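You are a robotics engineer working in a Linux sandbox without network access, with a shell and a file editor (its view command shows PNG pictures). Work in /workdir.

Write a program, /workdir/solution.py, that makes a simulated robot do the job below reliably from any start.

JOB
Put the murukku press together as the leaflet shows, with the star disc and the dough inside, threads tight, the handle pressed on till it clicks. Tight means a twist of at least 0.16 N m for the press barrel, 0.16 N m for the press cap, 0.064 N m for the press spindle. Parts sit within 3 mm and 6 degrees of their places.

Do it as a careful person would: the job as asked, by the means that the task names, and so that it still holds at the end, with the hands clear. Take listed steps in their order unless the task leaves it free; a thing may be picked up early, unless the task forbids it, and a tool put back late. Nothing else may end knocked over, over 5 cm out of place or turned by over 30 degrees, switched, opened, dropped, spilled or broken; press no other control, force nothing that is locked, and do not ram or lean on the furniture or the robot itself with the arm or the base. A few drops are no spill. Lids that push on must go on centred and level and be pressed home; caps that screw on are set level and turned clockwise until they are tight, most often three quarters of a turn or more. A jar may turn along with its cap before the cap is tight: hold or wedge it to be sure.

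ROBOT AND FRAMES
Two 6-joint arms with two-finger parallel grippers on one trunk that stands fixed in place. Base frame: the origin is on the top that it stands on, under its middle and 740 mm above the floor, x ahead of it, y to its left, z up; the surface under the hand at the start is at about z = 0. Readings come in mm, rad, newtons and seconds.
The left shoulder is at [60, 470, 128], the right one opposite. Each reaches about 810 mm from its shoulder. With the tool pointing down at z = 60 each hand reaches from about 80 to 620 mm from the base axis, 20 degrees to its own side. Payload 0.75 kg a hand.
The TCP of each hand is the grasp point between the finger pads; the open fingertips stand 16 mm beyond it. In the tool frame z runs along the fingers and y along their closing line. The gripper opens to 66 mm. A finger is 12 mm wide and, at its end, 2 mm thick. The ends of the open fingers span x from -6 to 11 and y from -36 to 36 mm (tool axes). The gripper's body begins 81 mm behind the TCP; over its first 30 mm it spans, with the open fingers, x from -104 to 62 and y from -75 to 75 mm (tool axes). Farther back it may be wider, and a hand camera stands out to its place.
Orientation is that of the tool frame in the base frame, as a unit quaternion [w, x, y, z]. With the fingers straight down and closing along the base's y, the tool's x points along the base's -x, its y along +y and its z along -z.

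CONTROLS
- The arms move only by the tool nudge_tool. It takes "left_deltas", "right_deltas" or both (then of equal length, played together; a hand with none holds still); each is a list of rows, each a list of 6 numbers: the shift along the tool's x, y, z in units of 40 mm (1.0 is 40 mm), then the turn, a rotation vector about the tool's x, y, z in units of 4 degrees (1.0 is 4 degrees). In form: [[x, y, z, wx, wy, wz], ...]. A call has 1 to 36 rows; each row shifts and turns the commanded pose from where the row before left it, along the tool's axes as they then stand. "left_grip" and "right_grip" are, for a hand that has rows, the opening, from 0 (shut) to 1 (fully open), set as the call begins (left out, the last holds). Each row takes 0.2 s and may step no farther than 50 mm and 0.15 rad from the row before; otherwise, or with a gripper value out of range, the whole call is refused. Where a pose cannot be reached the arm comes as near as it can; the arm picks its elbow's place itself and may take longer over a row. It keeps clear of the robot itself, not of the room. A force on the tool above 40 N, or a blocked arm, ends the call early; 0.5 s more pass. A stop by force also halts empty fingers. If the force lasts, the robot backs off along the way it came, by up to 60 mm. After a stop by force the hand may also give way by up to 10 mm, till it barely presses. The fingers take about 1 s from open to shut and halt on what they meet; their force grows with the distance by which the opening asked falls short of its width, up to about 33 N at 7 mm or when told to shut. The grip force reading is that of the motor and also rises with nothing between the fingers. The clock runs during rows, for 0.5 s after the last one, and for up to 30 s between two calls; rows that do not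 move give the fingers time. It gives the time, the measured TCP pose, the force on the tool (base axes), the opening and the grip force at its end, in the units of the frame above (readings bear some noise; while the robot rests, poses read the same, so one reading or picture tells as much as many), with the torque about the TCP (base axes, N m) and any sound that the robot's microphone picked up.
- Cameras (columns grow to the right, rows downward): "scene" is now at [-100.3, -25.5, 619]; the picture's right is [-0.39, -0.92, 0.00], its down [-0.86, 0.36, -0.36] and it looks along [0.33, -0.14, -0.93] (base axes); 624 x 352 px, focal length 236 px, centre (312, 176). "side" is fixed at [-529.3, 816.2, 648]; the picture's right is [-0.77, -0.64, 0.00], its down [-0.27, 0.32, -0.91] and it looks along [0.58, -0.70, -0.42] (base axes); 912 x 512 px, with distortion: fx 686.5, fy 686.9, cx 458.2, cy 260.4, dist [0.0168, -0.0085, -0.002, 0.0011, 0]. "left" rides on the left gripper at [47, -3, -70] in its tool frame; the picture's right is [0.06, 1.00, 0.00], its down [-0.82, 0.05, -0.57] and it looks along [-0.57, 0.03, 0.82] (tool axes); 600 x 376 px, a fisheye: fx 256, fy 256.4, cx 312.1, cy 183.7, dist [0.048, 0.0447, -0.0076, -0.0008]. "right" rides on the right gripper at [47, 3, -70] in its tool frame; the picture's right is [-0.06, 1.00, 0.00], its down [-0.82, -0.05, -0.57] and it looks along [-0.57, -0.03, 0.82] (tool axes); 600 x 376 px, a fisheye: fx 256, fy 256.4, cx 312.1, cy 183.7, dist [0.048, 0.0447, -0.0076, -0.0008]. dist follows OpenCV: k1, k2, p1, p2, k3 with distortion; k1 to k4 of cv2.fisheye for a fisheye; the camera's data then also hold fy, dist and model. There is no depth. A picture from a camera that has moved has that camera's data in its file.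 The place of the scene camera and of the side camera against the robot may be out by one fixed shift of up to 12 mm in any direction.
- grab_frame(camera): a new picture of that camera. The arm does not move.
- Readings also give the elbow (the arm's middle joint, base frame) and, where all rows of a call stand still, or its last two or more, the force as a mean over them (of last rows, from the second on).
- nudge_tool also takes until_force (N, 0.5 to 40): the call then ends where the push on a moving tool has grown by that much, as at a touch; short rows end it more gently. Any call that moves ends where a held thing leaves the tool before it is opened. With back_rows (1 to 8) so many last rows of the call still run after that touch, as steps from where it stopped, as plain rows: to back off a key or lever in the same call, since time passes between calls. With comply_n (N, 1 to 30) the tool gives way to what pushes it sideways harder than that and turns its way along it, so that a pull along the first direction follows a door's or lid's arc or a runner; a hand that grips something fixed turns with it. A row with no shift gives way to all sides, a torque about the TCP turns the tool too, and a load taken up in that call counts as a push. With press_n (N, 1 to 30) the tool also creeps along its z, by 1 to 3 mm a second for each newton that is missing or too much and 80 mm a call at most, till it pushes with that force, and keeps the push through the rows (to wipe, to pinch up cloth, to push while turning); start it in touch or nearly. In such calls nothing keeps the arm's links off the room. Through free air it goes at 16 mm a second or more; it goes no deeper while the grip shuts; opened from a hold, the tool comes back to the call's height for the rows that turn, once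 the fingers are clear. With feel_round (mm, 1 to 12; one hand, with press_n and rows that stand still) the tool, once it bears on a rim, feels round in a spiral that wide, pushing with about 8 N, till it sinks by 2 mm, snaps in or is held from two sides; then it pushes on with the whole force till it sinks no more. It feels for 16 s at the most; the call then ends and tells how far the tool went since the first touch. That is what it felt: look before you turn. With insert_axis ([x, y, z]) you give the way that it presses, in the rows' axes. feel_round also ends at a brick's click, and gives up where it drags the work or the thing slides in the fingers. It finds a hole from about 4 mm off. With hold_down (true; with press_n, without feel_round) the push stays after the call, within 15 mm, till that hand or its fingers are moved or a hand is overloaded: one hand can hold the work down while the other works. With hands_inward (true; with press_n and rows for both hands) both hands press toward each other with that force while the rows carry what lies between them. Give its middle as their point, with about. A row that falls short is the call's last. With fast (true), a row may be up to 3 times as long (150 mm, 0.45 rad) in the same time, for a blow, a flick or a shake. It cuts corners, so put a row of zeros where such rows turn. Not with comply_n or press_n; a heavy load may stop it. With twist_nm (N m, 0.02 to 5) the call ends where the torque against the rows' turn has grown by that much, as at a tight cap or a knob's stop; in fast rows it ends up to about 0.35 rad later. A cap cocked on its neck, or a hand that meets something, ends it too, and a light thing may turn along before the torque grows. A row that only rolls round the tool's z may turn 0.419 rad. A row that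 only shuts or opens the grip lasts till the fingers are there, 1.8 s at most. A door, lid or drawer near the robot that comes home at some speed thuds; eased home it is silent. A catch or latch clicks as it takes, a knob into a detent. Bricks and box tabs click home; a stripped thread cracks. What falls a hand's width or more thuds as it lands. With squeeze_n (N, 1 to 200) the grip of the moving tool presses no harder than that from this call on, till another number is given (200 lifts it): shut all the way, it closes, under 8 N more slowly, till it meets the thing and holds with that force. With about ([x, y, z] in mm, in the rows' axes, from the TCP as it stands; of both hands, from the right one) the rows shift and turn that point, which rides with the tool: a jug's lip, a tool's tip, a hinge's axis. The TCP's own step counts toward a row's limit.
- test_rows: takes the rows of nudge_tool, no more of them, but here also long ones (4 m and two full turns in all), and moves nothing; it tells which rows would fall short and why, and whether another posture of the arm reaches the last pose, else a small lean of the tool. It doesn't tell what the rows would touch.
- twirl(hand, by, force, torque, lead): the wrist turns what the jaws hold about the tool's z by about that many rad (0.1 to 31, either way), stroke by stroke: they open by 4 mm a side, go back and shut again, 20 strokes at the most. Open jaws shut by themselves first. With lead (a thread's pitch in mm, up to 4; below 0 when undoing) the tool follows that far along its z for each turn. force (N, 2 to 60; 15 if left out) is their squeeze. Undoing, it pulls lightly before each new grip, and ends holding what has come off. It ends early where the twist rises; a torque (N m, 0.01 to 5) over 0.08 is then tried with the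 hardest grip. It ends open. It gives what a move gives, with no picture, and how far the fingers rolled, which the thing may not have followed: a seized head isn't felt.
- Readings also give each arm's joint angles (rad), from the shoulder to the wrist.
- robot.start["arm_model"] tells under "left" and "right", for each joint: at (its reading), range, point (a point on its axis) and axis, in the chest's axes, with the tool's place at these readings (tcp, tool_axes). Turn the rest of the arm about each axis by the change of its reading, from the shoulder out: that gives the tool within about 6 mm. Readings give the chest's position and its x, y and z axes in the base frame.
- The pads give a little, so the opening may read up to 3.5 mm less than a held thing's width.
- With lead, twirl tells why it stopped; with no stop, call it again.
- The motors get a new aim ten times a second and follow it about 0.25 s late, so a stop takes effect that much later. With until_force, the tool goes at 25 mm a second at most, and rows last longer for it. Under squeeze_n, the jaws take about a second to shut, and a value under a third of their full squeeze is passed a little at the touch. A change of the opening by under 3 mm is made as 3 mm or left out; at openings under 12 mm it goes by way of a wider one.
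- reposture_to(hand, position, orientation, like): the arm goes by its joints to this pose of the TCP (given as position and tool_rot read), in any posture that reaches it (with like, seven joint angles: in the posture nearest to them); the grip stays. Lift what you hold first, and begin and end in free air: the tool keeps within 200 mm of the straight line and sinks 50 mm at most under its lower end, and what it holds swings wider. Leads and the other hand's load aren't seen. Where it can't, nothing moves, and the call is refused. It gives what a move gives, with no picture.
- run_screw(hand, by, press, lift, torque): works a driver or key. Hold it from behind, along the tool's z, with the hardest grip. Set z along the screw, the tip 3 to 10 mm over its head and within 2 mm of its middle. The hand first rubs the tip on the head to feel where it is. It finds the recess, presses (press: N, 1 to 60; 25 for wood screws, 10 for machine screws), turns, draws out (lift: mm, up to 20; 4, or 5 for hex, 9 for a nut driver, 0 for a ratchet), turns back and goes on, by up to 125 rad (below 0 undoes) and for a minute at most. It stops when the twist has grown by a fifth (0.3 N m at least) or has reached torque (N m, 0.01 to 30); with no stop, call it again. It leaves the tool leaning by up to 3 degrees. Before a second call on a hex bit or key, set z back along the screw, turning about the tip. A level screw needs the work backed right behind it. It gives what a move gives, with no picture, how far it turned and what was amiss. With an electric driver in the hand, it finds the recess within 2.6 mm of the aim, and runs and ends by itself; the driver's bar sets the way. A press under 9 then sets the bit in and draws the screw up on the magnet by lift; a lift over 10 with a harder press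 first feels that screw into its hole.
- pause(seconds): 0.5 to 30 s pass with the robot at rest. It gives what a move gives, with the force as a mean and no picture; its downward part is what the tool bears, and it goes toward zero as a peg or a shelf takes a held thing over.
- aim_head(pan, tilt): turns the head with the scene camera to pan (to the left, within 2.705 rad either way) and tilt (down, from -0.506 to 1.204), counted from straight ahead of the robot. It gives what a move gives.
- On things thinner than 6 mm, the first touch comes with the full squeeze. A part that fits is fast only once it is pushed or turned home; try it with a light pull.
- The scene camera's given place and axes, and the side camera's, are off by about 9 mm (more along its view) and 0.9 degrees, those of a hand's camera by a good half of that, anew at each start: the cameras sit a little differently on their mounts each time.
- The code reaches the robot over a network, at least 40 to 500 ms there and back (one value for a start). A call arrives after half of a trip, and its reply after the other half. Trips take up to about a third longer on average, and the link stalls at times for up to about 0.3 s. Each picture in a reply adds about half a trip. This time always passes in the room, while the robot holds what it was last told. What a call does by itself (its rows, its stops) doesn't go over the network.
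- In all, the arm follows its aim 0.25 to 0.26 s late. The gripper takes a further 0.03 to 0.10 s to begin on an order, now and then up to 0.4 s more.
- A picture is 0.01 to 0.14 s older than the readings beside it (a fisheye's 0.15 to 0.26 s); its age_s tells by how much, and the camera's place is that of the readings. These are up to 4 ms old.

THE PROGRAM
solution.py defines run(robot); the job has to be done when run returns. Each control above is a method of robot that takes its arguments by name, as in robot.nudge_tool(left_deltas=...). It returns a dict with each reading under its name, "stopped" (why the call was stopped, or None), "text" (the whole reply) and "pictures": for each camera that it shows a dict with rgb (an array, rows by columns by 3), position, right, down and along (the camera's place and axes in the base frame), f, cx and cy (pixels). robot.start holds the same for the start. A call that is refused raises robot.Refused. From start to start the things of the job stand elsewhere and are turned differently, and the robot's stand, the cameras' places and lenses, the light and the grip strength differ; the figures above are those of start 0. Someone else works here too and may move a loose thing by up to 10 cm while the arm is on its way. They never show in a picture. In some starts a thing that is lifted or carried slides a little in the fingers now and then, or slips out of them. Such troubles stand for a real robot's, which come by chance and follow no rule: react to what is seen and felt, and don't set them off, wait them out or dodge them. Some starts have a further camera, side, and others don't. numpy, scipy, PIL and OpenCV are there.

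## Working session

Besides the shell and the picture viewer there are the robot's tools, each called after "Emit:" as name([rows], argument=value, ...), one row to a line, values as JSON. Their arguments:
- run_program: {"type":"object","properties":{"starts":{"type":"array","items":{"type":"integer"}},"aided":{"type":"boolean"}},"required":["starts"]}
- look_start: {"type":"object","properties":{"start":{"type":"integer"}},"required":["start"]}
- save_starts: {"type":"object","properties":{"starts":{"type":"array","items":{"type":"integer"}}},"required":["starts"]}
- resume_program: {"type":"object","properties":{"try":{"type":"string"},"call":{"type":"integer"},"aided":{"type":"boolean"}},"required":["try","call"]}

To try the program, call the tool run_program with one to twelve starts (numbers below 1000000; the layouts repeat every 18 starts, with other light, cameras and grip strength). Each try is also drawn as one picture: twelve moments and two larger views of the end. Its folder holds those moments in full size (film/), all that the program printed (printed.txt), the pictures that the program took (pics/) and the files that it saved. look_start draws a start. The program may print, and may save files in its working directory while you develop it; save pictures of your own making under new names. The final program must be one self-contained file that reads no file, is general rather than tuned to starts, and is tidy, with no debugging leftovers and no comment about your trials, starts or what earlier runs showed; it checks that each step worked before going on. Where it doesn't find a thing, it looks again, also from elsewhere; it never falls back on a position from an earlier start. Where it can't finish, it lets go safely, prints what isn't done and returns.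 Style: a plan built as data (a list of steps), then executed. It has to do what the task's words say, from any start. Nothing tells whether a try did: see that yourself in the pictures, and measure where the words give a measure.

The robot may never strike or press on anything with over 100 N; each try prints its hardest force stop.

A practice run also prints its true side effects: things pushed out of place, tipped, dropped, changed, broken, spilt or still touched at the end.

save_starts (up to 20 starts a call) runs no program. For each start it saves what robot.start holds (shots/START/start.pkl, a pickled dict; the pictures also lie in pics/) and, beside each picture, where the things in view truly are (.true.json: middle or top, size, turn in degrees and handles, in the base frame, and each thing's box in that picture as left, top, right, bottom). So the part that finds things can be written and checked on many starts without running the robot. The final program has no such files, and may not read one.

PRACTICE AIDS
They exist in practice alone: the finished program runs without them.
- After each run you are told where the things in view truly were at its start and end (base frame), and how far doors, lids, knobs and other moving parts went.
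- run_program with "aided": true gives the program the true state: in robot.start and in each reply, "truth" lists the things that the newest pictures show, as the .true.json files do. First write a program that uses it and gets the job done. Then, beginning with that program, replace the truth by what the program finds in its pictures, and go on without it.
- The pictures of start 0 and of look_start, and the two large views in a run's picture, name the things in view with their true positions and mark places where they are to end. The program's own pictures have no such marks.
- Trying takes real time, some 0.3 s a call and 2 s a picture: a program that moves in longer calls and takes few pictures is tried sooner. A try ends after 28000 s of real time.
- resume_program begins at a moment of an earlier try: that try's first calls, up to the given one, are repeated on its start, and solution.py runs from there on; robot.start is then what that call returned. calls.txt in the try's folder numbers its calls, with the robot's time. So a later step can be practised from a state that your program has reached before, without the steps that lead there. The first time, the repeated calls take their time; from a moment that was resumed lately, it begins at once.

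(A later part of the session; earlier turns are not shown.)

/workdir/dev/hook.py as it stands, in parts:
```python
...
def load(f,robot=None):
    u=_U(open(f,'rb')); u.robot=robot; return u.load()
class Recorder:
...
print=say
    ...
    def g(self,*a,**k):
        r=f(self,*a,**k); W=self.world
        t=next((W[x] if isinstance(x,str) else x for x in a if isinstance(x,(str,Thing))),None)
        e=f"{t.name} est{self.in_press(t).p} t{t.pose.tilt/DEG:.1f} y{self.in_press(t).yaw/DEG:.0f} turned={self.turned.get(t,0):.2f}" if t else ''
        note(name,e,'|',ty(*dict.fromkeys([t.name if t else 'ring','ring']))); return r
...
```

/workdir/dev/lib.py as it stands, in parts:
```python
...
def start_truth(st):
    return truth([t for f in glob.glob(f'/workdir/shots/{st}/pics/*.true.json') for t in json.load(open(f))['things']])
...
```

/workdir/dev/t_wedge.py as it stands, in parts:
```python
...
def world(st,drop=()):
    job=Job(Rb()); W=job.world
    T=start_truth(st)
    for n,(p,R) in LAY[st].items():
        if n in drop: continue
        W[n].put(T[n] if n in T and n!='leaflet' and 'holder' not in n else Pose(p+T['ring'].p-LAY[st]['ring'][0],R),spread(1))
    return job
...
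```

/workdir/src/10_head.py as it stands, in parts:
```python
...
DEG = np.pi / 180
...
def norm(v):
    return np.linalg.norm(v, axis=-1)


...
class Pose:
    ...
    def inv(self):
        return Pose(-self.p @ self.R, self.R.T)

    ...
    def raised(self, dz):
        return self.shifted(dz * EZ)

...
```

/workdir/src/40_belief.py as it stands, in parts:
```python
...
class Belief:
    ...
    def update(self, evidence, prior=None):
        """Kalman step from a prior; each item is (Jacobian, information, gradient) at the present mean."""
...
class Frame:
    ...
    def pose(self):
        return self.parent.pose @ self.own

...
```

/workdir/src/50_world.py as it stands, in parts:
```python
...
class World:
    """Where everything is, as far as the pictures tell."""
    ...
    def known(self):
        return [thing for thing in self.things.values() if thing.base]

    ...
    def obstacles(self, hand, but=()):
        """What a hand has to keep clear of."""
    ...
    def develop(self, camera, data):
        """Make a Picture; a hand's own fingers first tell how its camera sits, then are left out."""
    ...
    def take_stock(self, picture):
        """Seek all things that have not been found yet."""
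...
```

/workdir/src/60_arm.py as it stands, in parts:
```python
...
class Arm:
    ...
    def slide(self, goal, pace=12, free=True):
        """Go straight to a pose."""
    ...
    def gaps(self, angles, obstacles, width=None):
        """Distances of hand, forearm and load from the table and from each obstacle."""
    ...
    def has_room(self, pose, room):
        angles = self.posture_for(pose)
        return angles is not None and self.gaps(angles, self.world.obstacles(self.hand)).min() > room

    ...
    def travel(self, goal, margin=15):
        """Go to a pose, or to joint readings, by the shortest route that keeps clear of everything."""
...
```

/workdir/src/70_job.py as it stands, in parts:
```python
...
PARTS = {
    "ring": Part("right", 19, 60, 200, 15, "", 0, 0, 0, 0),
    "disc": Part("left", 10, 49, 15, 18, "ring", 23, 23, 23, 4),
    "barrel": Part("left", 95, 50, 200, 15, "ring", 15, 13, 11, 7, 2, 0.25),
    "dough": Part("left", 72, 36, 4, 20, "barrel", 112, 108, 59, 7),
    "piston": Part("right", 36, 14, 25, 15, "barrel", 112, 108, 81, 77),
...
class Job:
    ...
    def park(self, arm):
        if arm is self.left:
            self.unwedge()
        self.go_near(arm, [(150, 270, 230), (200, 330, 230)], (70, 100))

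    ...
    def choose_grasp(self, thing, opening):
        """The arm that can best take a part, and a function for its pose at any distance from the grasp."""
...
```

```bash
cd /workdir && sed -n 361,700p src/70_job.py
```

```text
        """Look down on a part in the press from one side, then from another; yields what each view confirms."""
        part = PARTS[thing.name]
        arm = min(self.arms.values(), key=lambda arm: norm(arm.hand.pose.p - thing.top - 60 * EZ))
        height = max(part.entry + 45, part.home + thing.shape.height + 22)
        first = arm.hand.pose.yaw
        for yaws in (first + np.array([0, -0.5, 0.5]), first + np.array([2, -2, 1.3, -1.3])):
            back = Pose() if thing.name == "disc" else BACK
            poses = [hand_at(self.ring.pose @ (height * EZ), yaw) @ back for yaw in yaws]
            arm.travel(arm.choose({pose: [pose] for pose in poses}, roll=arm.links.read[5]))
            yield self.look(arm.side, self.ring)

    def star_offset(self):
        """How far off the ring's axis the newest picture shows the star, were the disc lying flat."""
        points = lattice(*[spaced(-14, 14, 0.5)] * 2, [PARTS["disc"].home + 3])
        points = points[norm(points[:, :2]) < 14]
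        pixels = self.picture.project(self.world.camera(self.picture).pose.local(self.ring.pose @ points))
        hole = self.picture.sample(self.picture.material("yellow|brass"), pixels) < 0.5
        return norm(points[hole, :2].mean(0)) if 0.04 < hole.mean() < 0.35 else np.inf

    def inspect(self, thing):
        """Make sure that a part that has been let go sits in its place."""
        def at_home():
            place = self.in_press(thing)
            return abs(place.p[2] - PARTS[thing.name].home) < 3 and place.tilt < 6 * DEG

        views = self.views_into_press(thing)
        if thing.name == "disc":
            sits = all(self.star_offset() < 2 for _ in views)
        else:
            sits = any(thing in seen and at_home() for seen in views)
        if not sits:
            raise Failed(f"the {thing.name} does not sit in its place")

    def put_in(self, name):
        """Lower a loose part into the press as far as the fingers allow, and let it go."""
        part, thing = PARTS[name], self.world[name]
        if thing.parent is not self.ring:
            arm = self.fetch(thing)
            goal = self.bring(arm, thing)
            height = part.rest
            if not square(thing.own):
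                fingers = thing.own.local(hand_shape(0).surface)
                height = self.world[part.support].shape.height + PARTS[part.support].home + 2
                height -= fingers[norm(fingers[:, :2]) < 40, 2].min()
            if part.inside < part.entry:
                arm.slide(goal(part.entry - 10), 4, free=False)
                self.check_depth(arm, thing)
            arm.slide(goal(height), 6, free=False)
            arm.press(0)
            self.let_go(arm)
            self.expect_in_press(thing, part.home, 2.5)
            thing.enclosed = name == "disc"
            arm.slide(arm.hand.pose.raised(max(part.entry - height, 0) + 25))
        self.inspect(thing)
        thing.enclosed = True

    def set_on(self, name):
        """Set a part level on its thread or peg. A hand that can turn it keeps hold of it."""
        part, thing = PARTS[name], self.world[name]
        if thing not in self.turned:
            arm = self.fetch(thing)
            goal = self.bring(arm, thing)
            self.world.heard = ""
            arm.slide(goal(part.rest), 4, free=False)
            arm.press(4)
            arm.press(4)
            self.check_depth(arm, thing)
            self.turned[thing] = 0.0
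            if not self.can_turn(arm):
                self.leave(arm)

    def leave(self, arm):
        """Let go of a part that sits on its thread or peg, and rise clear of it."""
        arm.press(0)
        thing = arm.hand.held
        part, slanting = PARTS[thing.name], not square(thing.own)
        self.let_go(arm, None if slanting else 66)
        share = min(self.turned[thing] / (2 * np.pi * part.turns), 1) if part.turns else 1
        self.expect_in_press(thing, part.rest + share * (part.home - part.rest), 0.3)
        pose = arm.hand.pose
        arm.slide(pose @ Pose((0, 0, -50)) if slanting else pose.raised(thing.shape.height + 20 - part.grasp), 8)

    # Screwing

    def wedge_pose(self, place, least=2):
        """Where, in the ring's axes, the shut left fingers best keep a wing from turning clockwise."""
        arm, rated = self.left, {}
        obstacles = self.world.standing(self.press + [self.world["barrel"]])
        for pose, gap in WEDGES:
            points = np.vstack([withdrawn(place @ pose, back) @ hand_shape(0).surface for back in (0, 40)])
            room = min(shape.gap(at.local(points)) for shape, at in obstacles)
            angles = arm.posture_for(place @ pose) if room > least else None
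            if angles is not None and arm.posture_for(withdrawn(place @ pose, 40)) is not None:
                rated[pose] = min(room / 2, gap) - 20 * max(0.6 - angles[4], 0)
        return max(rated, key=rated.get, default=None)

    def wedge(self):
        """Have the left fingers stand before a wing of the ring."""
        arm, ring = self.left, self.ring
        off = norm((ring.pose @ self.wedged).p - arm.hand.pose.p) if self.wedged else np.inf
        if off > 15:
            self.unwedge()
            pose = self.wedge_pose(ring.pose)
            if pose is None:
                raise Failed("no room to hold the ring's wing")
            arm.grip(0, 10)
            arm.travel(withdrawn(ring.pose @ pose, 40))
            ring.unsettle(2, 5)
            self.watch(arm, ring)
            self.wedged = pose
            arm.reach(withdrawn(ring.pose @ pose, 15), 1.5, height=2)
            self.watch(arm, ring)
        if off > 5:
            arm.reach(ring.pose @ self.wedged, 1.5, pace=6)

    def unwedge(self):
        if self.wedged:
            self.wedged, pose = None, self.left.hand.pose
            aside = 8 * unit(np.cross(pose.p - self.ring.pose.p, EZ))
            self.left.slide(withdrawn(pose, 40).shifted(aside), free=False)

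    def grip_in_press(self, thing, roll):
        """Take a centred grip from above on a part in the press, at about a given roll of the wrist."""
        arm, grasp = self.right, PARTS[thing.name].grasp

        def along(yaw):
            return yaw + wrap(thing.pose.yaw - yaw, np.pi) * bool(thing.shape.period)

        if arm.hand.width < 64:
            arm.grip(66)
        angles = arm.posture_over(thing.top + 20 * EZ, roll)
        if angles is not None:
            yaw = arm.pose_at(angles).yaw
            angles[5] -= (along(yaw) - yaw) * arm.clockwise
        arm.travel(angles)
        self.watch(arm, thing)
        yaw = along(arm.hand.pose.yaw)
        arm.settle(hand_at(thing.top + 20 * EZ, yaw), 1.5, height=3)
        arm.reach(hand_at(thing.pose @ (grasp * EZ), yaw), 1.3, pace=6)
        self.take_hold(arm, thing)

    def stroke(self, thing):
        """Turn the held part as far as the wrist goes. Tells if the full twist was met."""
        arm, part = self.right, PARTS[thing.name]
        needed, stopped = 2 * np.pi * part.turns, True
        resisted = False
        while (room := WOUND - arm.links.read[5] * arm.clockwise) > 0.1:
            if stopped:
                arm.press(4)
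            start, loose = arm.links.read[5], needed - 0.7 - self.turned[thing]
            slow = resisted or loose < 0.15
            angle = min(room, 1.25 if slow else loose)
            stopped = arm.turn(angle, 0.035 if slow else 0.15, (part.rest - part.home) * angle / needed,
                               twist_nm=part.twist if slow else part.twist / 2)
            self.turned[thing] += (arm.links.read[5] - start) * arm.clockwise
            if stopped and "torque" not in stopped:
                raise Failed("the right hand met something")
            if stopped and slow:
                return True
            resisted = bool(stopped)
        return False

    def tighten(self, name):
        """Turn a part down its thread, stroke by stroke, while the left hand holds the ring."""
        arm, part, thing = self.right, PARTS[name], self.world[name]
        needed = 2 * np.pi * part.turns
        self.set_on(name)
        while self.turned[thing] < needed + 2.5 * np.pi:
            if self.wedged:
                self.look("left")
            self.wedge()
            if arm.hand.held is None:
                self.grip_in_press(thing, -WOUND * arm.clockwise)
            tight = self.stroke(thing)
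            if tight and self.turned[thing] < needed - 0.7:
                break
            self.leave(arm)
            if tight:
                return
        self.take_off(thing)
        raise Failed(f"the {name} did not take its thread")

    def take_off(self, thing):
        """Undo a part that jams or spins idly, and lift it off its thread."""
        arm, part = self.right, PARTS[thing.name]
        left = min(self.turned[thing], 2 * np.pi * part.turns) + 0.5
        while left > 0.1:
            if arm.hand.held:
                self.leave(arm)
            self.grip_in_press(thing, WOUND * arm.clockwise)
            angle = min(left, 2 * WOUND)
            arm.turn(-angle, 0.15, (part.home - part.rest) * angle / (2 * np.pi * part.turns))
            left -= angle
            self.turned[thing] = max(left - 0.5, 0)
        del self.turned[thing]
        arm.slide(arm.hand.pose.raised(part.entry - part.rest + 12), 4, free=False)

    # The handle

    def push(self, forces):
        """Bear down harder and harder. Tells if something was heard to snap home."""
        for force in forces:
            if "snap" not in self.world.heard:
                self.right.press(force)
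        return "snap" in self.world.heard

    def press_home(self, name):
        """Press the handle on, in line with the ring's wings, till it clicks."""
        arm, thing = self.right, self.world[name]
        self.set_on(name)
        if "snap" not in self.world.heard:
            self.wedge()
            if arm.hand.held is None:
                self.grip_in_press(thing, 0)
            for _ in range(3):
                self.look("left")
                skew = wrap(self.in_press(thing).yaw, np.pi)
                if abs(skew) > 2 * DEG and "snap" not in self.world.heard:
                    arm.turn(skew, max(abs(skew) / 8, 0.02))
                    self.look("right")
                else:
                    break
            self.push((7, 10, 13))
        if arm.hand.held:
            self.leave(arm)
        if "snap" not in self.world.heard:
            # The bar would slide through the grip, so the shut fingertips do the rest.
            def goal(rise, yaw):
                return hand_at(thing.top + (16 + rise) * EZ, thing.pose.yaw + yaw) @ PAD.inv()

            yaw = arm.choose({yaw: [goal(12, yaw)] for yaw in (np.pi / 2, -np.pi / 2)}, self.press, 0)
            arm.slide(Pose(goal(12, yaw).p, arm.hand.pose.R))
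            arm.travel(goal(12, yaw))
            self.watch(arm, thing)
            arm.grip(0)
            arm.reach(goal(4, yaw), pace=5)
            arm.slide(goal(-1, yaw), 3, free=False)
            snapped = self.push((5, 10, 15, 19, 23, 27, 31, 35))
            arm.press(0)
            arm.slide(arm.hand.pose.raised(15), 6)
            arm.grip(66)
            if not snapped:
                raise Failed(f"the {name} did not click")
        thing.loosen(spread(0.5, 1.5, 1, 3))
        self.inspect(thing)

    # Ending, and getting over trouble

    def withdraw(self):
        for arm in (self.right, self.left):
            self.park(arm)

    def note_drop(self, arm):
        """A part that slipped out over its place may be in it; otherwise it has to be found."""
        thing = arm.hand.release()
        part, pose = PARTS[thing.name], thing.pose
        if part.support and norm(self.in_press(thing).p[:2]) < 5:
            self.expect_in_press(thing, part.rest if part.turns else part.home, 1.5)
            if part.turns or thing.name == "handle":
                self.turned.setdefault(thing, 0.0)
        else:
            place = upright((*pose.p[:2], self.world.ground(pose.p[None])[0]), pose.yaw)
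            thing.put(place, spread(6, 6, 3, 6 * bool(thing.shape.period)))
            thing.as_found = thing.missed = thing.fallen = True
        arm.grip(66)

    def recover(self):
        """Get both hands into free air, and see how things stand."""
        for arm in self.arms.values():
            if arm.hand.lost_hold:
                self.note_drop(arm)
            elif arm.hand.held in self.turned:
                self.leave(arm)
        self.unwedge()
        for arm in self.arms.values():
            self.back_off(arm)
        self.look("scene")

    def give_up(self):
        """Put back whatever is still held, and take the hands away."""
        for arm in self.arms.values():
            with contextlib.suppress(Failed, self.robot.Refused):
                if arm.hand.held:
                    self.put_down(arm, self.origins[arm.hand.held])
                self.park(arm)


# ---------------------------------------------------------------------------------------------
# The plan
# ---------------------------------------------------------------------------------------------

PLAN = [
    ("find the parts", Job.survey),
    ("stand the ring where both hands reach it", Job.make_room),
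    ("lay the star disc into the ring", Job.put_in, "disc"),
    ("set the barrel into the ring", Job.set_on, "barrel"),
    ("tighten the barrel", Job.tighten, "barrel"),
    ("put the dough into the barrel", Job.put_in, "dough"),
    ("put the piston onto the dough", Job.put_in, "piston"),
    ("set the cap onto the barrel", Job.set_on, "cap"),
    ("tighten the cap", Job.tighten, "cap"),
    ("set the spindle into the cap", Job.set_on, "spindle"),
    ("tighten the spindle", Job.tighten, "spindle"),
    ("set the handle onto the spindle", Job.set_on, "handle"),
    ("press the handle on till it clicks", Job.press_home, "handle"),
    ("take the hands away", Job.withdraw),
]
ATTEMPTS = 6


def carry_out(job, title, skill, *arguments):
    """Do one step of the plan, trying again after trouble. Tells if it was done."""
    for _ in range(ATTEMPTS):
        try:
            skill(job, *arguments)
            return True
        except (Failed, job.robot.Refused) as trouble:
            print(f"{title}: {trouble}")
            with contextlib.suppress(Failed, job.robot.Refused):
                job.recover()
    return False


def run(robot):
    job = Job(robot)
    for number, step in enumerate(PLAN):
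        if not carry_out(job, *step):
            job.give_up()
            print("Not done:", "; ".join(title for title, *_ in PLAN[number:]))
            return
    print("The press is assembled.")
```

```bash
cd /workdir && cat dev/hook.py dev/lib.py dev/show.sh dev/sub.py dev/t_wedge.py dev/t_room.py dev/t_move.py dev/stack.py sheet.py dev/mkworlds.py; ls runs shots
```

```text
import io as _io, os as _os, pickle as _pk, time as _time, traceback as _tb, builtins as _bi
_TN={'press foot ring':'ring','star disc':'disc','roll of dough':'dough','press piston':'piston','press barrel':'barrel','press cap':'cap','press spindle':'spindle','press handle':'handle','steel saucer':'saucer','spindle holder':'spindle holder','disc holder':'disc holder'}
np.set_printoptions(precision=1,suppress=True,linewidth=200)
class _P(_pk.Pickler):
    def persistent_id(s,o):
        if isinstance(o,type) and globals().get(o.__name__) is o: return ('c',o.__name__)
        if isinstance(o,Squashed): return ('q',float(o.scale[1]))
        if isinstance(o,Shape) and o in TOPPLED.values(): return ('t',next(k for k,v in TOPPLED.items() if v is o))
        if isinstance(o,Shape): return ('s',next((k for k,v in SHAPES.items() if v is o),None))
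        if isinstance(o,Sight): return ('s',None)
        if isinstance(o,Recorder): return ('r',0)
class _U(_pk.Unpickler):
    def persistent_load(s,i): return globals()[i[1]] if i[0]=='c' else SHAPES.get(i[1]) if i[0]=='s' else Squashed(SHAPES['dough'],i[1]) if i[0]=='q' else TOPPLED[i[1]] if i[0]=='t' else s.robot
def dump(o,f):
    with open(f,'wb') as h: _P(h).dump(o)
def load(f,robot=None):
    u=_U(open(f,'rb')); u.robot=robot; return u.load()
class Recorder:
    def __init__(s,robot): s.real=robot; s.start=robot.start; s.Refused=robot.Refused; s.n=0; s.t=0; s.truth={}; s.log=open('calls.log','w'); s.note(robot.start); s.calls=[]
    def note(s,r):
        T=r.get('truth') or []
        for t in (T['things'] if isinstance(T,dict) else T):
            if t['name'] in _TN: s.truth[_TN[t['name']]]=(s.n,t)
    def __getattr__(s,name):
        def f(**k):
            try: r=getattr(s.real,name)(**k)
            except s.Refused as e: s.log.write(f'REFUSED {name} {e}\n'); raise
            s.n+=1; s.note(r); a={kk:(len(v) if 'deltas' in kk else np.round(v,2).tolist() if isinstance(v,(list,float)) else v) for kk,v in k.items()}
            h=k.get('hand') or ('left' if 'left_deltas' in k else 'right'); s.t=r.get('time_s') or s.t
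            keep={kk:v for kk,v in r.items() if kk not in('pictures','text','truth')}; s.calls.append((s.n,name,k,keep))
            known=('time_s','chest','head pan','left_','right_','left joints','right joints')
            extra=' | '.join(l for l in r['text'].split('\n') if l and not l.startswith(known)) if name!='grab_frame' else ''
            if name!='grab_frame':
                s.log.write(f"{s.n} {name[:5]} {str(a).replace('_deltas','').replace(chr(39),'')} t={r.get('time_s')} "+' '.join(f"{kk[0]}={r.get(h+'_'+kk)}".replace(', ',',') for kk in ('position','force','torque','width','gripper_force') if h+'_'+kk in r)+f" {extra}\n"); s.log.flush()
            return r
        return f
REC=None
_SIGHTS={}; _MATCH={}
_ee=Sight.edge_evidence
def _ee2(self,reach): _SIGHTS[self.thing.name]=self; return _ee(self,reach)
Sight.edge_evidence=_ee2
_se=Sight.search
def _se2(self,c):
    r=_se(self,c); _MATCH.setdefault(self.thing.name,[]).append((r[1],self.coverage)); return r
Sight.search=_se2
def _short(n): return n[:4]+'H'*('holder' in n)
_update=World.update
def _logged_update(self,picture,sought=()):
    if REC is None: return _update(self,picture,sought)
    _os.makedirs('looks',exist_ok=True); name=f'looks/{REC.n:03d}_{picture.camera}'
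    maps,picture.maps=picture.maps,{}
    t,c=picture.tones,picture.colour; picture.tones=picture.colour=None
    dump((self,picture,[t.name for t in sought]),name+'.pkl'); picture.maps,picture.tones,picture.colour=maps,t,c
    _SIGHTS.clear(); _MATCH.clear(); was={t:t.own for t in self.known()}
    cam=self.camera(picture); before=cam.pose; found=_update(self,picture,sought); d=before.step_to(cam.pose)
    im=cv2.resize((255*(picture.rgb[...,::-1]/255.)**.8).astype(np.uint8),None,fx=2,fy=2,interpolation=cv2.INTER_CUBIC)
    o=[]
    for t in found:
        s=_SIGHTS[t.name]
        for u in picture.project((cam.pose.inv()@t.pose)@s.X): cv2.circle(im,tuple(int(v) for v in np.round(u*2+.5)),1,(0,255,0),-1)
        n,T=REC.truth.get(t.name,(-1,None)); e=''
        if n==REC.n and 'holder' not in t.name and t.name!='saucer': e='['+','.join(f'{v:.1f}' for v in t.pose@(T['size'][2]/2*EZ)-T['centre'])+']'
        mv=was[t].step_to(t.own); big=norm(mv[:3])>4 or norm(mv[3:])>3*DEG
        o.append(f"{_short(t.name)}:{s.fitting:.2f}{e}"+(f"MOVED{mv[:3].round().astype(int).tolist()}{(mv[3:]/DEG).round().astype(int).tolist()}".replace(' ','') if big else ''))
    cv2.imwrite(name+'.jpg',im)
    miss=[f"{_short(n)}(m{m[-1][0]:.2f},c{m[-1][1]:.1f}{',f%.2f'%_SIGHTS[n].fitting if n in _SIGHTS else ''}){'!'*self[n].missed}" for n,m in _MATCH.items() if n in self.things and self[n] not in found]
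    REC.log.write(f"   LOOK {name[6:]} d={norm(d[:3]):.1f}/{norm(d[3:])/DEG:.1f} {' '.join(o)}{' MISS '+' '.join(miss) if miss else ''}\n"); REC.log.flush()
    return found
World.update=_logged_update
def note(*a):
    REC.log.write(f'>>> @{REC.n} '+' '.join(map(str,a))+'\n'); REC.log.flush()
def say(*a):
    _bi.print(f'@{REC.n}',*[x if 'Traceback' in str(x) or 'File' in str(x) else str(x)[:90] for x in a]); note(*a)
print=say
def ty(*names): return ' '.join(f"{n[:4]}@{REC.truth[n][0]} {[int(v) for v in REC.truth[n][1]['centre'][:2]]} yaw{REC.truth[n][1]['yaw']:.0f} z{REC.truth[n][1]['foot_top_z'][0]:.0f} t{REC.truth[n][1]['tilt']}" for n in names if n in REC.truth)
def _traced(name):
    f=getattr(Job,name)
    def g(self,*a,**k):
        r=f(self,*a,**k); W=self.world
        t=next((W[x] if isinstance(x,str) else x for x in a if isinstance(x,(str,Thing))),None)
        e=f"{t.name} est{self.in_press(t).p} t{t.pose.tilt/DEG:.1f} y{self.in_press(t).yaw/DEG:.0f} turned={self.turned.get(t,0):.2f}" if t else ''
        note(name,e,'|',ty(*dict.fromkeys([t.name if t else 'ring','ring']))); return r
    setattr(Job,name,g)
for _n in ('make_room','fetch','bring','inspect','set_on','grip_in_press','stroke','tighten','press_home','take_off'):
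    _traced(_n)
_so=Job.star_offset
def _so2(self):
    r=_so(self); note('star',round(r,2)); return r
Job.star_offset=_so2
_carry_out=carry_out
def carry_out(job,title,*a):
    job.picture=None; dump((job,[s[0] for s in PLAN].index(title)),f'state_{REC.n}.pkl'); note('STEP',title,f't={REC.t} cpu={_time.process_time():.0f}')
    return _carry_out(job,title,*a)
_run=run
RESUME=None
def run(robot):
    global REC
    REC=robot=Recorder(robot)
    try:
        if RESUME:
            job,first=load(RESUME,robot); REC.n=int(RESUME.split('_')[-1][:-4])
            for step in PLAN[first:]:
                if not carry_out(job,*step): job.give_up(); say('GAVE UP'); break
        else: _run(robot)
        note('END',f't={REC.t} cpu={_time.process_time():.0f}')
    except Exception:
        say(_tb.format_exc()[-700:])
    finally:
        _pk.dump(REC.calls,open('calls.pkl','wb'))
import glob,sys,pickle,json,time
for _f in sorted(glob.glob('/workdir/src/*.py')): exec(compile(open(_f).read(),_f,'exec'))
np.set_printoptions(precision=2,suppress=True,linewidth=170)
TN={'press foot ring':'ring','star disc':'disc','roll of dough':'dough','press piston':'piston','press barrel':'barrel','press cap':'cap','press spindle':'spindle','press handle':'handle','steel saucer':'saucer','spindle holder':'spindle holder','disc holder':'disc holder','murukku press leaflet':'leaflet'}
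def truth(T):
    o={}
    for t in T:
        if t['name'] in TN:
            n=TN[t['name']]; p=np.array([*t['centre'][:2],t['foot_top_z'][0]]); y=t['yaw']*DEG
            if n=='leaflet': y+=np.pi/2; p=p-82*heading(y)
            o[n]=upright(p,y)
    return o
def start_truth(st):
    return truth([t for f in glob.glob(f'/workdir/shots/{st}/pics/*.true.json') for t in json.load(open(f))['things']])
def draw(W,pic,sights=None,scale=2,patches=False):
    im=cv2.resize((255*(pic.rgb[...,::-1]/255.)**.75).astype(np.uint8),None,fx=scale,fy=scale,interpolation=cv2.INTER_CUBIC)
    for s in (W.sights if sights is None else sights):
        v=s.camera.pose.inv()@s.thing.pose
        for u in pic.project(v@s.X): cv2.circle(im,tuple(np.round((u+.5)*scale-.5).astype(int)),1,(0,255,0),-1)
        if patches:
            for k,(m,p) in enumerate(s.patches):
                for u in pic.project(v@p): cv2.circle(im,tuple(np.round((u+.5)*scale-.5).astype(int)),1,[(0,0,255),(255,0,255),(255,255,0),(0,255,255)][k%4],-1)
    return im
_h=open('/workdir/dev/hook.py').read(); exec(_h[:_h.index('REC=None')])
def look(run,n):
    """world before the fit, the picture, and the truth of that call"""
    d=glob.glob(f'/workdir/runs/{run}*')[0]; W,pic,things=load(glob.glob(f'{d}/looks/{int(n):03d}_*.pkl')[0])
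    p=Picture.__new__(Picture); p.__dict__.update(pic.__dict__)
    im=p.rgb.astype(np.float32); r,g,b=np.moveaxis(cv2.GaussianBlur(im,(0,0),0.7),2,0)
    p.tones=np.dstack([(r+g+b)/3,r-b,g-(r+b)/2]); p.colour=np.dstack([np.log((r+4)/(g+4)),np.log((b+4)/(g+4)),np.log(g+4)])-p.table_colour
    return W,p
def looks(run):
    d=glob.glob(f'/workdir/runs/{run}*')[0]; return sorted((int(f.split('/')[-1].split('_')[0]),f.split('_')[-1][:-4]) for f in glob.glob(d+'/looks/*.pkl'))
def polar(W,pic,pose,z,r0,r1,ppm=20):
    """plane z of a thing, unwrapped; the angle begins at the side away from the camera"""
    cam=W.camera(pic).pose; e=pose.local(cam.p); a=np.arctan2(e[1],e[0])+np.pi+np.linspace(0,2*np.pi,720)
    r=np.arange(r0,r1,1/ppm)[:,None]; X=np.stack([r*np.cos(a),r*np.sin(a),0*r*a+z],-1)
    im=pic.sample(pic.rgb[...,::-1].copy(),pic.project(cam.local(pose@X)),cv2.INTER_CUBIC).copy()
    for k in range(int(np.ceil(r0)),int(r1)+1):
        y=int((k-r0)*ppm); im[y:y+1,::12]=(0,255,0); cv2.putText(im,str(k),(2,y+4),0,.35,(0,255,255),1)
    return im
Thing.fallen=False
class _Robot:
    start=None
def job_at(run,n):
    W,p=look(run,n); j=Job.__new__(Job); j.world=W; j.robot=_Robot(); j.arms={s:Arm(j.robot,W,s) for s in SIDE}
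    j.left,j.right,j.ring=j.arms['left'],j.arms['right'],W['ring']; j.wedged=None; j.turned={}; j.origins={}; j.picture=p
    return j
#!/bin/bash
# show.sh run from to [width]
awk -v a=$2 -v b=$3 '{n=-1; if($1 ~ /^[0-9]+$/) n=$1+0; else if($1=="LOOK"){split($2,x,"_"); n=x[1]+0} else if($1==">>>") n=substr($2,2)+0; if(n>=a&&n<=b) print}' /workdir/runs/$1*/calls.log | sed -E 's/ (discH|spinH|sauc):[0-9.]+//g; s/ t=\[[^]]*\]//; s/nudge //; s/squeeze_n/sq/; s/^   LOOK /  L/' | cut -c1-${4:-230}
def sub(f,*pairs):
    s=open('/workdir/'+f).read()
    for a,b in pairs:
        assert a in s,(f,a)
        s=s.replace(a,b)
    open('/workdir/'+f,'w').write(s)
def cut(f,a,b,new):
    s=open('/workdir/'+f).read(); i=s.index(a); j=s.index(b,i) if b else len(s)
    open('/workdir/'+f,'w').write(s[:i]+new+s[j:])
exec(open('/workdir/dev/lib.py').read())
LAY=pickle.load(open('/workdir/dev/layouts.pkl','rb'))
S=pickle.load(open('/workdir/shots/0/start.pkl','rb'))
class Rb: start=S
def world(st,drop=()):
    job=Job(Rb()); W=job.world
    T=start_truth(st)
    for n,(p,R) in LAY[st].items():
        if n in drop: continue
        W[n].put(T[n] if n in T and n!='leaflet' and 'holder' not in n else Pose(p+T['ring'].p-LAY[st]['ring'][0],R),spread(1))
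    return job
def swept(width):
    return Shape(0,[Tube(0,norm(np.maximum(abs(b.low),abs(b.high))[:2]),-b.high[2],-b.low[2]) for b in hand_shape(width).solids])
def wedge_poses(job,arm,height):
    W=job.world; ring=W['ring']; rated=[]
    obstacles=W.obstacles(arm.hand,('ring','disc','barrel'))
    obstacles=obstacles[:-3]+obstacles[-2:]+[(swept(62),upright(ring.pose.p+height*EZ))]
    fingers=Shape(0,hand_shape(0).solids[:6]); face=lattice(np.linspace(36,62,8),[-4],[2,8,14,20])
    for wing,yaw,lean,roll in itertools.product((0,np.pi),np.arange(135,196,15)*DEG,np.array([44,48])*DEG,np.array([-90,90])*DEG):
        R=hand_at((0,0,0),yaw,lean).R@rot(roll*EZ)
        local=Pose((50,-4,8)-R@(3,0,16),R)
        while fingers.distance(local.local(face)).min()<1.5: local=local.shifted(-EY)
        local=upright((0,0,0),wing)@local; pose=ring.pose@local
        q=arm.posture_for(pose)
        if q is None or arm.posture_for((pose@Pose((0,0,-40))).raised(12)) is None: continue
        pts=pose@hand_shape(0).surface; body=pts[pose.local(pts)[:,2]<-27]
        room=min([body[:,2].min()]+[s.gap(at.local(pts)) for s,at in obstacles])
        rated.append((min(room,18)-2*abs(q[3]),room,local,(wing,yaw/DEG,lean/DEG,roll/DEG),q))
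    rated.sort(key=lambda r:-r[0])
    return rated
if __name__=='__main__':
  for st in range(18):
    job=world(st,('barrel','disc')); r=wedge_poses(job,job.arms['left'],107)
    print(st,job.world['ring'].pose.p[:2],round(job.world['ring'].pose.yaw/DEG),[(round(x[1]),np.round(x[3]).astype(int).tolist()) for x in r[:3]],r[0][4])
exec(open('/workdir/dev/t_wedge.py').read().split('def swept')[0])
for st in range(18):
    job=world(st); t=time.time(); job.fetch=lambda r:None; job.find=lambda r:None; out=[]
    job.put_down=lambda a,p:out.append(p); job.make_room(); r=job.ring.pose
    print(st,r.p[:2],'->',(out[0].p[:2]-r.p[:2],round((out[0].yaw-r.yaw)/DEG)) if out else 'stays',f'{time.time()-t:.1f}s')
"""pretend that a thing has been moved: displace its estimate and see whether a picture brings it back"""
exec(open('/workdir/dev/lib.py').read())
import collections
rng=np.random.default_rng(int(sys.argv[1])); cams=sys.argv[2].split(','); per=int(sys.argv[3]); res=collections.Counter()
for run in sys.argv[4:]:
    L=[n for n,c in looks(run) if n>10 and (c in cams)]
    for n in rng.permutation(L)[:per]:
        W,p=look(run,n); seen=W.update(p)
        roots=[t for t in W.known() if t.parent is W.belief and t.name in('ring','disc','barrel','dough','piston','cap','handle') and any(m in seen for m in W.group(t))]
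        if p.camera!='scene': roots=[t for t in roots if norm(t.pose.p[:2]-W.hands[p.camera].pose.p[:2])<60]
        for r in rng.permutation(len(roots))[:2]:
            name=roots[r].name; good=roots[r].pose; W2,p=look(run,n); t=W2[name]
            d=rng.choice([6,10,16,30,60,100]); a=rng.uniform(0,7); y=rng.uniform(-1,1)*min(d,30)*DEG*bool(t.shape.period)
            t.base=upright(t.base.p+d*heading(a),t.base.yaw+y); t0=time.time()
            s2=W2.update(p,[t]); e=norm(t.pose.p-good.p); ey=abs(wrap(t.pose.yaw-good.yaw,np.pi))/DEG*bool(t.shape.period)
            conf=any(m in s2 for m in W2.group(t))
            k='ok' if e<2.5 and ey<3 else 'WRONG' if conf else 'missed' if t.missed else 'blind'
            res[k]+=1
            if k!='ok': print(run,n,p.camera,name,len(W2.group(t)),'d',d,k,f'e={e:.1f} ey={ey:.0f} {time.time()-t0:.1f}s')
print(res)
import cv2,numpy as np
a,b=cv2.imread('/workdir/v/b.png'),cv2.imread('/workdir/v/a.png'); w=max(a.shape[1],b.shape[1])
cv2.imwrite('/workdir/v/a.png',np.vstack([cv2.copyMakeBorder(i,0,0,0,w-i.shape[1],0) for i in (a,b)]))
#!/usr/bin/env python3
"""sheet.py run n1 n2 ... [-c cols] [-s scale] [-r]: montage of look overlays (or raw pictures) into v/a.png"""
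import sys,glob,cv2,numpy as np
a=sys.argv[1:]; cols,sc,raw=3,.5,False
for f in('-c','-s'):
    if f in a:
        i=a.index(f); v=float(a[i+1]); del a[i:i+2]
        if f=='-c': cols=int(v)
        else: sc=v
run=glob.glob(f'/workdir/runs/{a[0]}*')[0]; ims=[]
for n in a[1:]:
    n,_,box=n.partition('@'); f=glob.glob(f'{run}/looks/{int(n):03d}_*.jpg')[0]; im=cv2.imread(f)[:752,:1200]
    im=cv2.copyMakeBorder(im,0,752-im.shape[0],0,0,cv2.BORDER_CONSTANT)
    if box: x0,y0,x1,y1=[2*int(v) for v in box.split(',')]; im=im[y0:y1,x0:x1]
    im=cv2.resize(im,None,fx=sc,fy=sc,interpolation=cv2.INTER_AREA if sc<1 else cv2.INTER_CUBIC); cv2.putText(im,f.split('/')[-1][:-4],(4,14),0,.5,(0,255,255),1); ims.append(im)
h,w=max(i.shape[0] for i in ims),max(i.shape[1] for i in ims)
ims=[cv2.copyMakeBorder(i,0,h-i.shape[0],0,w-i.shape[1],cv2.BORDER_CONSTANT) for i in ims]
ims+=[ims[0]*0]*(-len(ims)%cols)
cv2.imwrite('/workdir/v/a.png',np.vstack([np.hstack(ims[k:k+cols]) for k in range(0,len(ims),cols)]))
exec(open('/workdir/dev/lib.py').read())
import pickle
out={}
for st in range(18):
    S=pickle.load(open(f'/workdir/shots/{st}/start.pkl','rb'))
    W=World(S); pic=W.develop('scene',S['pictures']['scene']); W.take_stock(pic); W.fit(pic)
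    out[st]={t.name:(t.pose.p,t.pose.R) for t in W.known()}
    r=W['ring'].pose
    print(st,'ring',r.p[:2].round(),round(r.yaw/DEG),' '.join(f"{n[:4]}{'H' if 'holder' in n else ''}{(W[n].pose.p-r.p)[:2].round().astype(int)}" for n in ('piston','cap','spindle','spindle holder','barrel','saucer','disc holder','leaflet')))
pickle.dump(out,open('/workdir/dev/layouts.pkl','wb'))
print(W.hands['left'].links.limits, W.hands['left'].links.points)
runs:
002_start0
003_start0
003_start1
003_start2
004_start0
004_start1
005_start0
006_start0
007_start0
007_start1
008_start0
008_start1
009_start0
010_start0
011_start0
012_start0
013_start0
014_start0
015_start0
015_start1
016_start1
017_start1
018_start1
019_start1
020_start1
021_start1
021_start2
022_start1
023_start0
023_start13
023_start2
024_start0
024_start13
024_start2
024_start5

shots:
0
1
10
11
12
13
14
15
16
17
2
3
4
5
6
7
8
9
```

```bash
cd /workdir && export OMP_NUM_THREADS=1 && cat > dev/t_init.py <<'E'
exec(open('/workdir/dev/lib.py').read())
for st in map(int,sys.argv[1:]):
    S=pickle.load(open(f'/workdir/shots/{st}/start.pkl','rb')); t0=time.time()
    W=World(S); pic=W.develop('scene',S['pictures']['scene']); W.take_stock(pic); seen=W.update(pic); T=start_truth(st)
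    off=np.median([W[n].pose.p-T[n].p for n in T if W[n].base and n!='leaflet'],axis=0)
    bad=[f"{n}:{(W[n].pose.p-T[n].p-off).round()}" if W[n].base else f"{n}:NONE" for n in T if not W[n].base or norm(W[n].pose.p-T[n].p-off)>9]
    print(st,f'{time.time()-t0:.1f}s',bad,'unseen',[t.name for t in W.known() if t not in seen and t.name!='leaflet'],'missed',[t.name for t in W.known() if t.missed])
E
(python3 dev/t_init.py 0 1 2 3 4 5 6 7 8 > /tmp/a.txt 2>&1 &) ; python3 dev/t_init.py 9 10 11 12 13 14 15 16 17; sleep 5; cat /tmp/a.txt
```

```text
9 5.0s ['leaflet:[-24.   0.   0.]'] unseen [] missed []
10 4.9s ['dough:[ -9. -14.   0.]', 'saucer:[ -7. -13.  -0.]'] unseen [] missed []
11 4.9s ['leaflet:[-18.   7.   0.]'] unseen [] missed []
12 4.9s ['leaflet:[-21.  -2.  -0.]'] unseen [] missed []
13 4.9s ['leaflet:[-21.   1.   0.]'] unseen [] missed []
14 5.0s ['leaflet:[-20.  -2.  -0.]'] unseen [] missed []
15 4.8s ['leaflet:[-12.   5.   0.]'] unseen [] missed []
16 5.1s ['leaflet:[-23.   9.   0.]'] unseen [] missed []
17 4.6s ['leaflet:[-16.   1.   0.]'] unseen [] missed []
0 5.1s ['leaflet:[-20.   3.   0.]'] unseen [] missed []
1 4.9s ['leaflet:[-11.   4.   0.]'] unseen [] missed []
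2 5.1s ['leaflet:[-18.  -6.  -0.]'] unseen [] missed []
3 4.9s ['leaflet:[-17.   2.   0.]'] unseen [] missed []
4 5.0s ['leaflet:[-19. -10.   0.]'] unseen [] missed []
5 4.7s ['leaflet:[-18.   1.  -0.]'] unseen [] missed []
6 4.9s ['leaflet:[-17.  -3.   0.]'] unseen [] missed []
7 4.8s ['leaflet:[-21.  -6.   0.]'] unseen [] missed []
8 4.8s ['leaflet:[-15.  19.   0.]'] unseen [] missed []
```

View /workdir/start0/pics/000_scene.png

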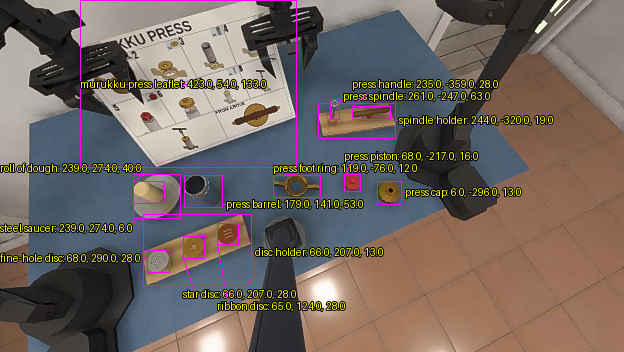

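```bash
cd /workdir && export OMP_NUM_THREADS=1 && cat > dev/t_grasp.py <<'E'
exec(open('/workdir/dev/t_wedge.py').read().split('def swept')[0])
def fake(job):
    for arm in job.arms.values():
        def drive(path,free=True,arm=arm): arm.links.read=path[-1]
        def grip(w,sq=200,arm=arm): arm.hand.width=max(w,0); return w
        arm.drive=drive; arm.grip=grip
    return job
if __name__=='__main__':
  for st in map(int,sys.argv[1:]):
    job=fake(world(st)); W=job.world; t0=time.time(); o=[]
    for a in job.arms.values(): job.park(a)
    for n in PARTS:
        t=W[n]; op=min(PARTS[n].width+26,66)
        try:
            arm,goal=job.choose_grasp(t,op); g=t.pose.inv()@goal(0); arm.grip(op)
            s=f"{n[:4]}:{arm.side[0]}{180-g.tilt/DEG:.0f}"
            if goal(0).p[2] < 80 and arm.has_room(goal(150 - goal(0).p[2]), 15): arm.travel(goal(150 - goal(0).p[2]))
            else: s+='-'*int(goal(0).p[2]<80)
            arm.travel(goal(45)); arm.slide(goal(0)); s+=f"/{arm.gaps(arm.links.read,W.obstacles(arm.hand,[t]))[1:].min():.0f}"
            arm.slide(goal(0).raised(PARTS[n].lift+15)); o.append(s)
        except Failed as e: o.append(f'{n} FAIL {e}')
    print(st,' '.join(o),f'{time.time()-t0:.0f}s')
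E
(python3 dev/t_room.py > /tmp/a.txt 2>&1 &) ; python3 dev/t_grasp.py $(seq 0 17); cat /tmp/a.txt
```

```text
0 ring:r0/26 disc:l0/10 barr:l0/40 doug:l0/40 pist:r0/40 cap:r0/28 spin:r0/40 hand:r0/10 5s
1 ring FAIL neither hand can get at the ring disc:l0/10 barr:l0/40 doug:l0/40 pist:r0/35 cap:r0/24 spin:r0/40 hand:r0/10 5s
2 ring:r0/19 disc:l0/10 barr:l0/24 doug:l0/39 piston FAIL no clear way for the right hand to [-120.  -85.  139.] cap:r0/33 spin:r0/40 hand:r0/10 6s
3 ring:r0/21 disc:l0/10 barr:l0/40 doug:l0/40 pist:r0/34 cap:r0/40 spin:r0/40 hand:r0/10 5s
4 ring:r0/40 disc:l0/10 barr:l0/40 doug:l0/40 pist:r0/23 cap:r0/40 spin:r0/40 hand:r0/10 5s
5 ring:r0/15 disc:l0/10 barr:l0/40 doug:l0/40 pist:r0/14 cap:r0/40 spin:r0/40 hand:r0/10 5s
6 ring FAIL neither hand can get at the ring disc:l0/10 barr:l0/40 doug:l0/40 pist:r0/40 cap:r0/40 spin:r0/40 hand:r0/10 5s
7 ring:r0/1 disc:l0/10 barr:l0/40 doug:l0/40 pist:r0/26 cap:r0/28 spin:r0/40 hand:r0/10 5s
8 ring:r0/3 disc:l0/10 barr:l0/40 doug:l0/40 pist:r0/29 cap:r0/40 spin:r0/40 hand:r0/10 5s
9 ring:r0/17 disc:l0/10 barr:l0/40 doug:l0/40 pist:r0/40 cap:r0/38 spin:r0/40 hand:r0/10 5s
10 ring:r0/9 disc:l0/10 barr:l0/40 doug:l0/40 pist:r0/25 cap:r0/40 spin:r0/40 hand:r0/10 5s
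11 ring:r0/20 disc:l0/10 barr:l0/40 doug:l0/40 pist:r0/27 cap:r0/40 spin:r0/40 hand:r0/10 5s
12 ring:r0/20 disc:l0/10 barr:l0/40 doug:l0/40 pist:r0-/27 cap:r0/26 spin:r0/40 hand:r0/10 7s
13 ring:r0/40 disc:l0/10 barr:l0/40 doug:l0/40 pist:r25/27 cap:r0/40 spin:r0/40 hand:r0/10 6s
14 ring:r0/35 disc:l0/10 barr:l0/40 doug:l0/34 pist:r0/19 cap:r0/26 spin:r0/40 hand:r0/10 5s
15 ring:r0/14 disc:l0/10 barr:l0/40 doug:l0/40 pist:r0-/9 cap:r0/40 spin:r0/40 hand:r0/10 6s
16 ring:r0/40 disc:l0/10 barr:l0/40 doug:l0/40 pist:r0/26 cap:r0/28 spin:r0/40 hand:r0/10 5s
17 ring:r0/22 disc:l0/10 barr:l0/40 doug:l0/39 pist:r0/24 cap:r0/40 spin:r0/40 hand:r0/10 5s
0 [119. -76.] -> (array([10., 40.]), 0) 1.5s
1 [113. -11.] -> stays 0.1s
2 [133. -65.] -> (array([ 0., 30.]), 0) 0.7s
3 [128. -50.] -> (array([ 0., 20.]), 0) 0.3s
4 [185. -57.] -> (array([ 0., 30.]), 0) 0.8s
5 [183. -13.] -> stays 0.1s
6 [104.  12.] -> stays 0.1s
7 [111. -32.] -> (array([20., 20.]), 15) 0.6s
8 [114. -23.] -> stays 0.1s
9 [176. -45.] -> (array([ 0., 20.]), 15) 0.4s
10 [188.  62.] -> (array([-50., -60.]), 0) 3.6s
11 [158. -60.] -> (array([ 0., 30.]), 0) 0.7s
12 [128. -19.] -> stays 0.1s
13 [169.  73.] -> (array([-10., -70.]), 0) 6.8s
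14 [143.  78.] -> (array([-10., -70.]), 15) 4.7s
15 [127.  33.] -> (array([  0., -30.]), 0) 0.6s
16 [172. -61.] -> (array([ 0., 30.]), 0) 0.8s
17 [160.  57.] -> (array([ 30., -60.]), 0) 4.2s
```

```bash
cd /workdir && export OMP_NUM_THREADS=1 && python3 - <<'E'
exec(open('/workdir/dev/lib.py').read())
for st in range(18):
    T=start_truth(st); print(st,' '.join(f"{n[:4]}{'H'*('holder' in n)}{T[n].p[:2].round().astype(int).tolist()}" for n in ('ring','piston','cap','spindle','handle','barrel','dough','disc') if n in T), round(T['ring'].yaw/DEG))
import cv2
a=[cv2.imread(f'/workdir/shots/{s}/pics/000_scene.png') for s in (2,13,1,6)]
cv2.imwrite('v/a.png',np.vstack([np.hstack(a[:2]),np.hstack(a[2:])]))
E
```

```text
0 ring[119, -76] pist[68, -217] cap[6, -296] spin[261, -247] hand[235, -359] barr[179, 141] doug[239, 274] disc[66, 207] -119
1 ring[113, -11] pist[40, -187] cap[67, -269] spin[159, -195] hand[183, -308] barr[223, 17] doug[325, 175] disc[30, 237] -106
2 ring[133, -65] pist[-72, -80] cap[63, -304] spin[206, -186] hand[189, -300] barr[84, 66] doug[285, 163] disc[-15, 236] -95
3 ring[128, -50] pist[14, -170] cap[65, -296] spin[203, -189] hand[251, -293] barr[246, 67] doug[250, 226] disc[-23, 195] -119
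4 ring[185, -57] pist[54, -99] cap[-37, -284] spin[248, -217] hand[192, -317] barr[202, 116] doug[221, 305] disc[34, 225] -95
5 ring[183, -13] pist[76, -54] cap[8, -241] spin[214, -138] hand[216, -253] barr[221, 130] doug[170, 299] disc[-18, 197] -96
6 ring[104, 12] pist[67, -160] cap[-29, -282] spin[203, -135] hand[207, -250] barr[131, 130] doug[177, 268] disc[20, 223] -81
7 ring[111, -32] pist[-9, -157] cap[-4, -250] spin[123, -159] hand[108, -273] barr[80, 126] doug[272, 318] disc[-32, 216] -115
8 ring[114, -23] pist[-17, -161] cap[-8, -288] spin[259, -150] hand[248, -265] barr[229, 112] doug[225, 286] disc[22, 217] -101
9 ring[176, -45] pist[-10, -218] cap[39, -300] spin[211, -174] hand[190, -287] barr[213, 99] doug[203, 308] disc[68, 202] -98
10 ring[188, 62] pist[98, -90] cap[-39, -184] spin[219, -72] hand[196, -185] barr[209, 195] doug[323, 367] disc[29, 210] -105
11 ring[158, -60] pist[16, -155] cap[-8, -297] spin[206, -201] hand[179, -313] barr[209, 74] doug[281, 225] disc[30, 230] -87
12 ring[128, -19] pist[-74, -104] cap[-2, -304] spin[199, -159] hand[143, -259] barr[206, 176] doug[167, 305] disc[7, 208] -54
13 ring[169, 73] pist[-24, -90] cap[-21, -201] spin[189, -138] hand[191, -253] barr[105, 241] doug[246, 301] disc[-21, 226] -102
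14 ring[143, 78] pist[20, -100] cap[31, -232] spin[145, -99] hand[136, -214] barr[222, 223] doug[231, 350] disc[29, 229] -75
15 ring[127, 33] pist[-32, -91] cap[116, -144] spin[244, -10] hand[257, -124] barr[224, 168] doug[225, 325] disc[-8, 238] -99
16 ring[172, -61] pist[-10, -133] cap[123, -190] spin[228, -214] hand[259, -325] barr[216, 133] doug[255, 292] disc[9, 209] -102
17 ring[160, 57] pist[127, -53] cap[43, -238] spin[238, -164] hand[200, -273] barr[161, 212] doug[217, 403] disc[6, 237] -97
```

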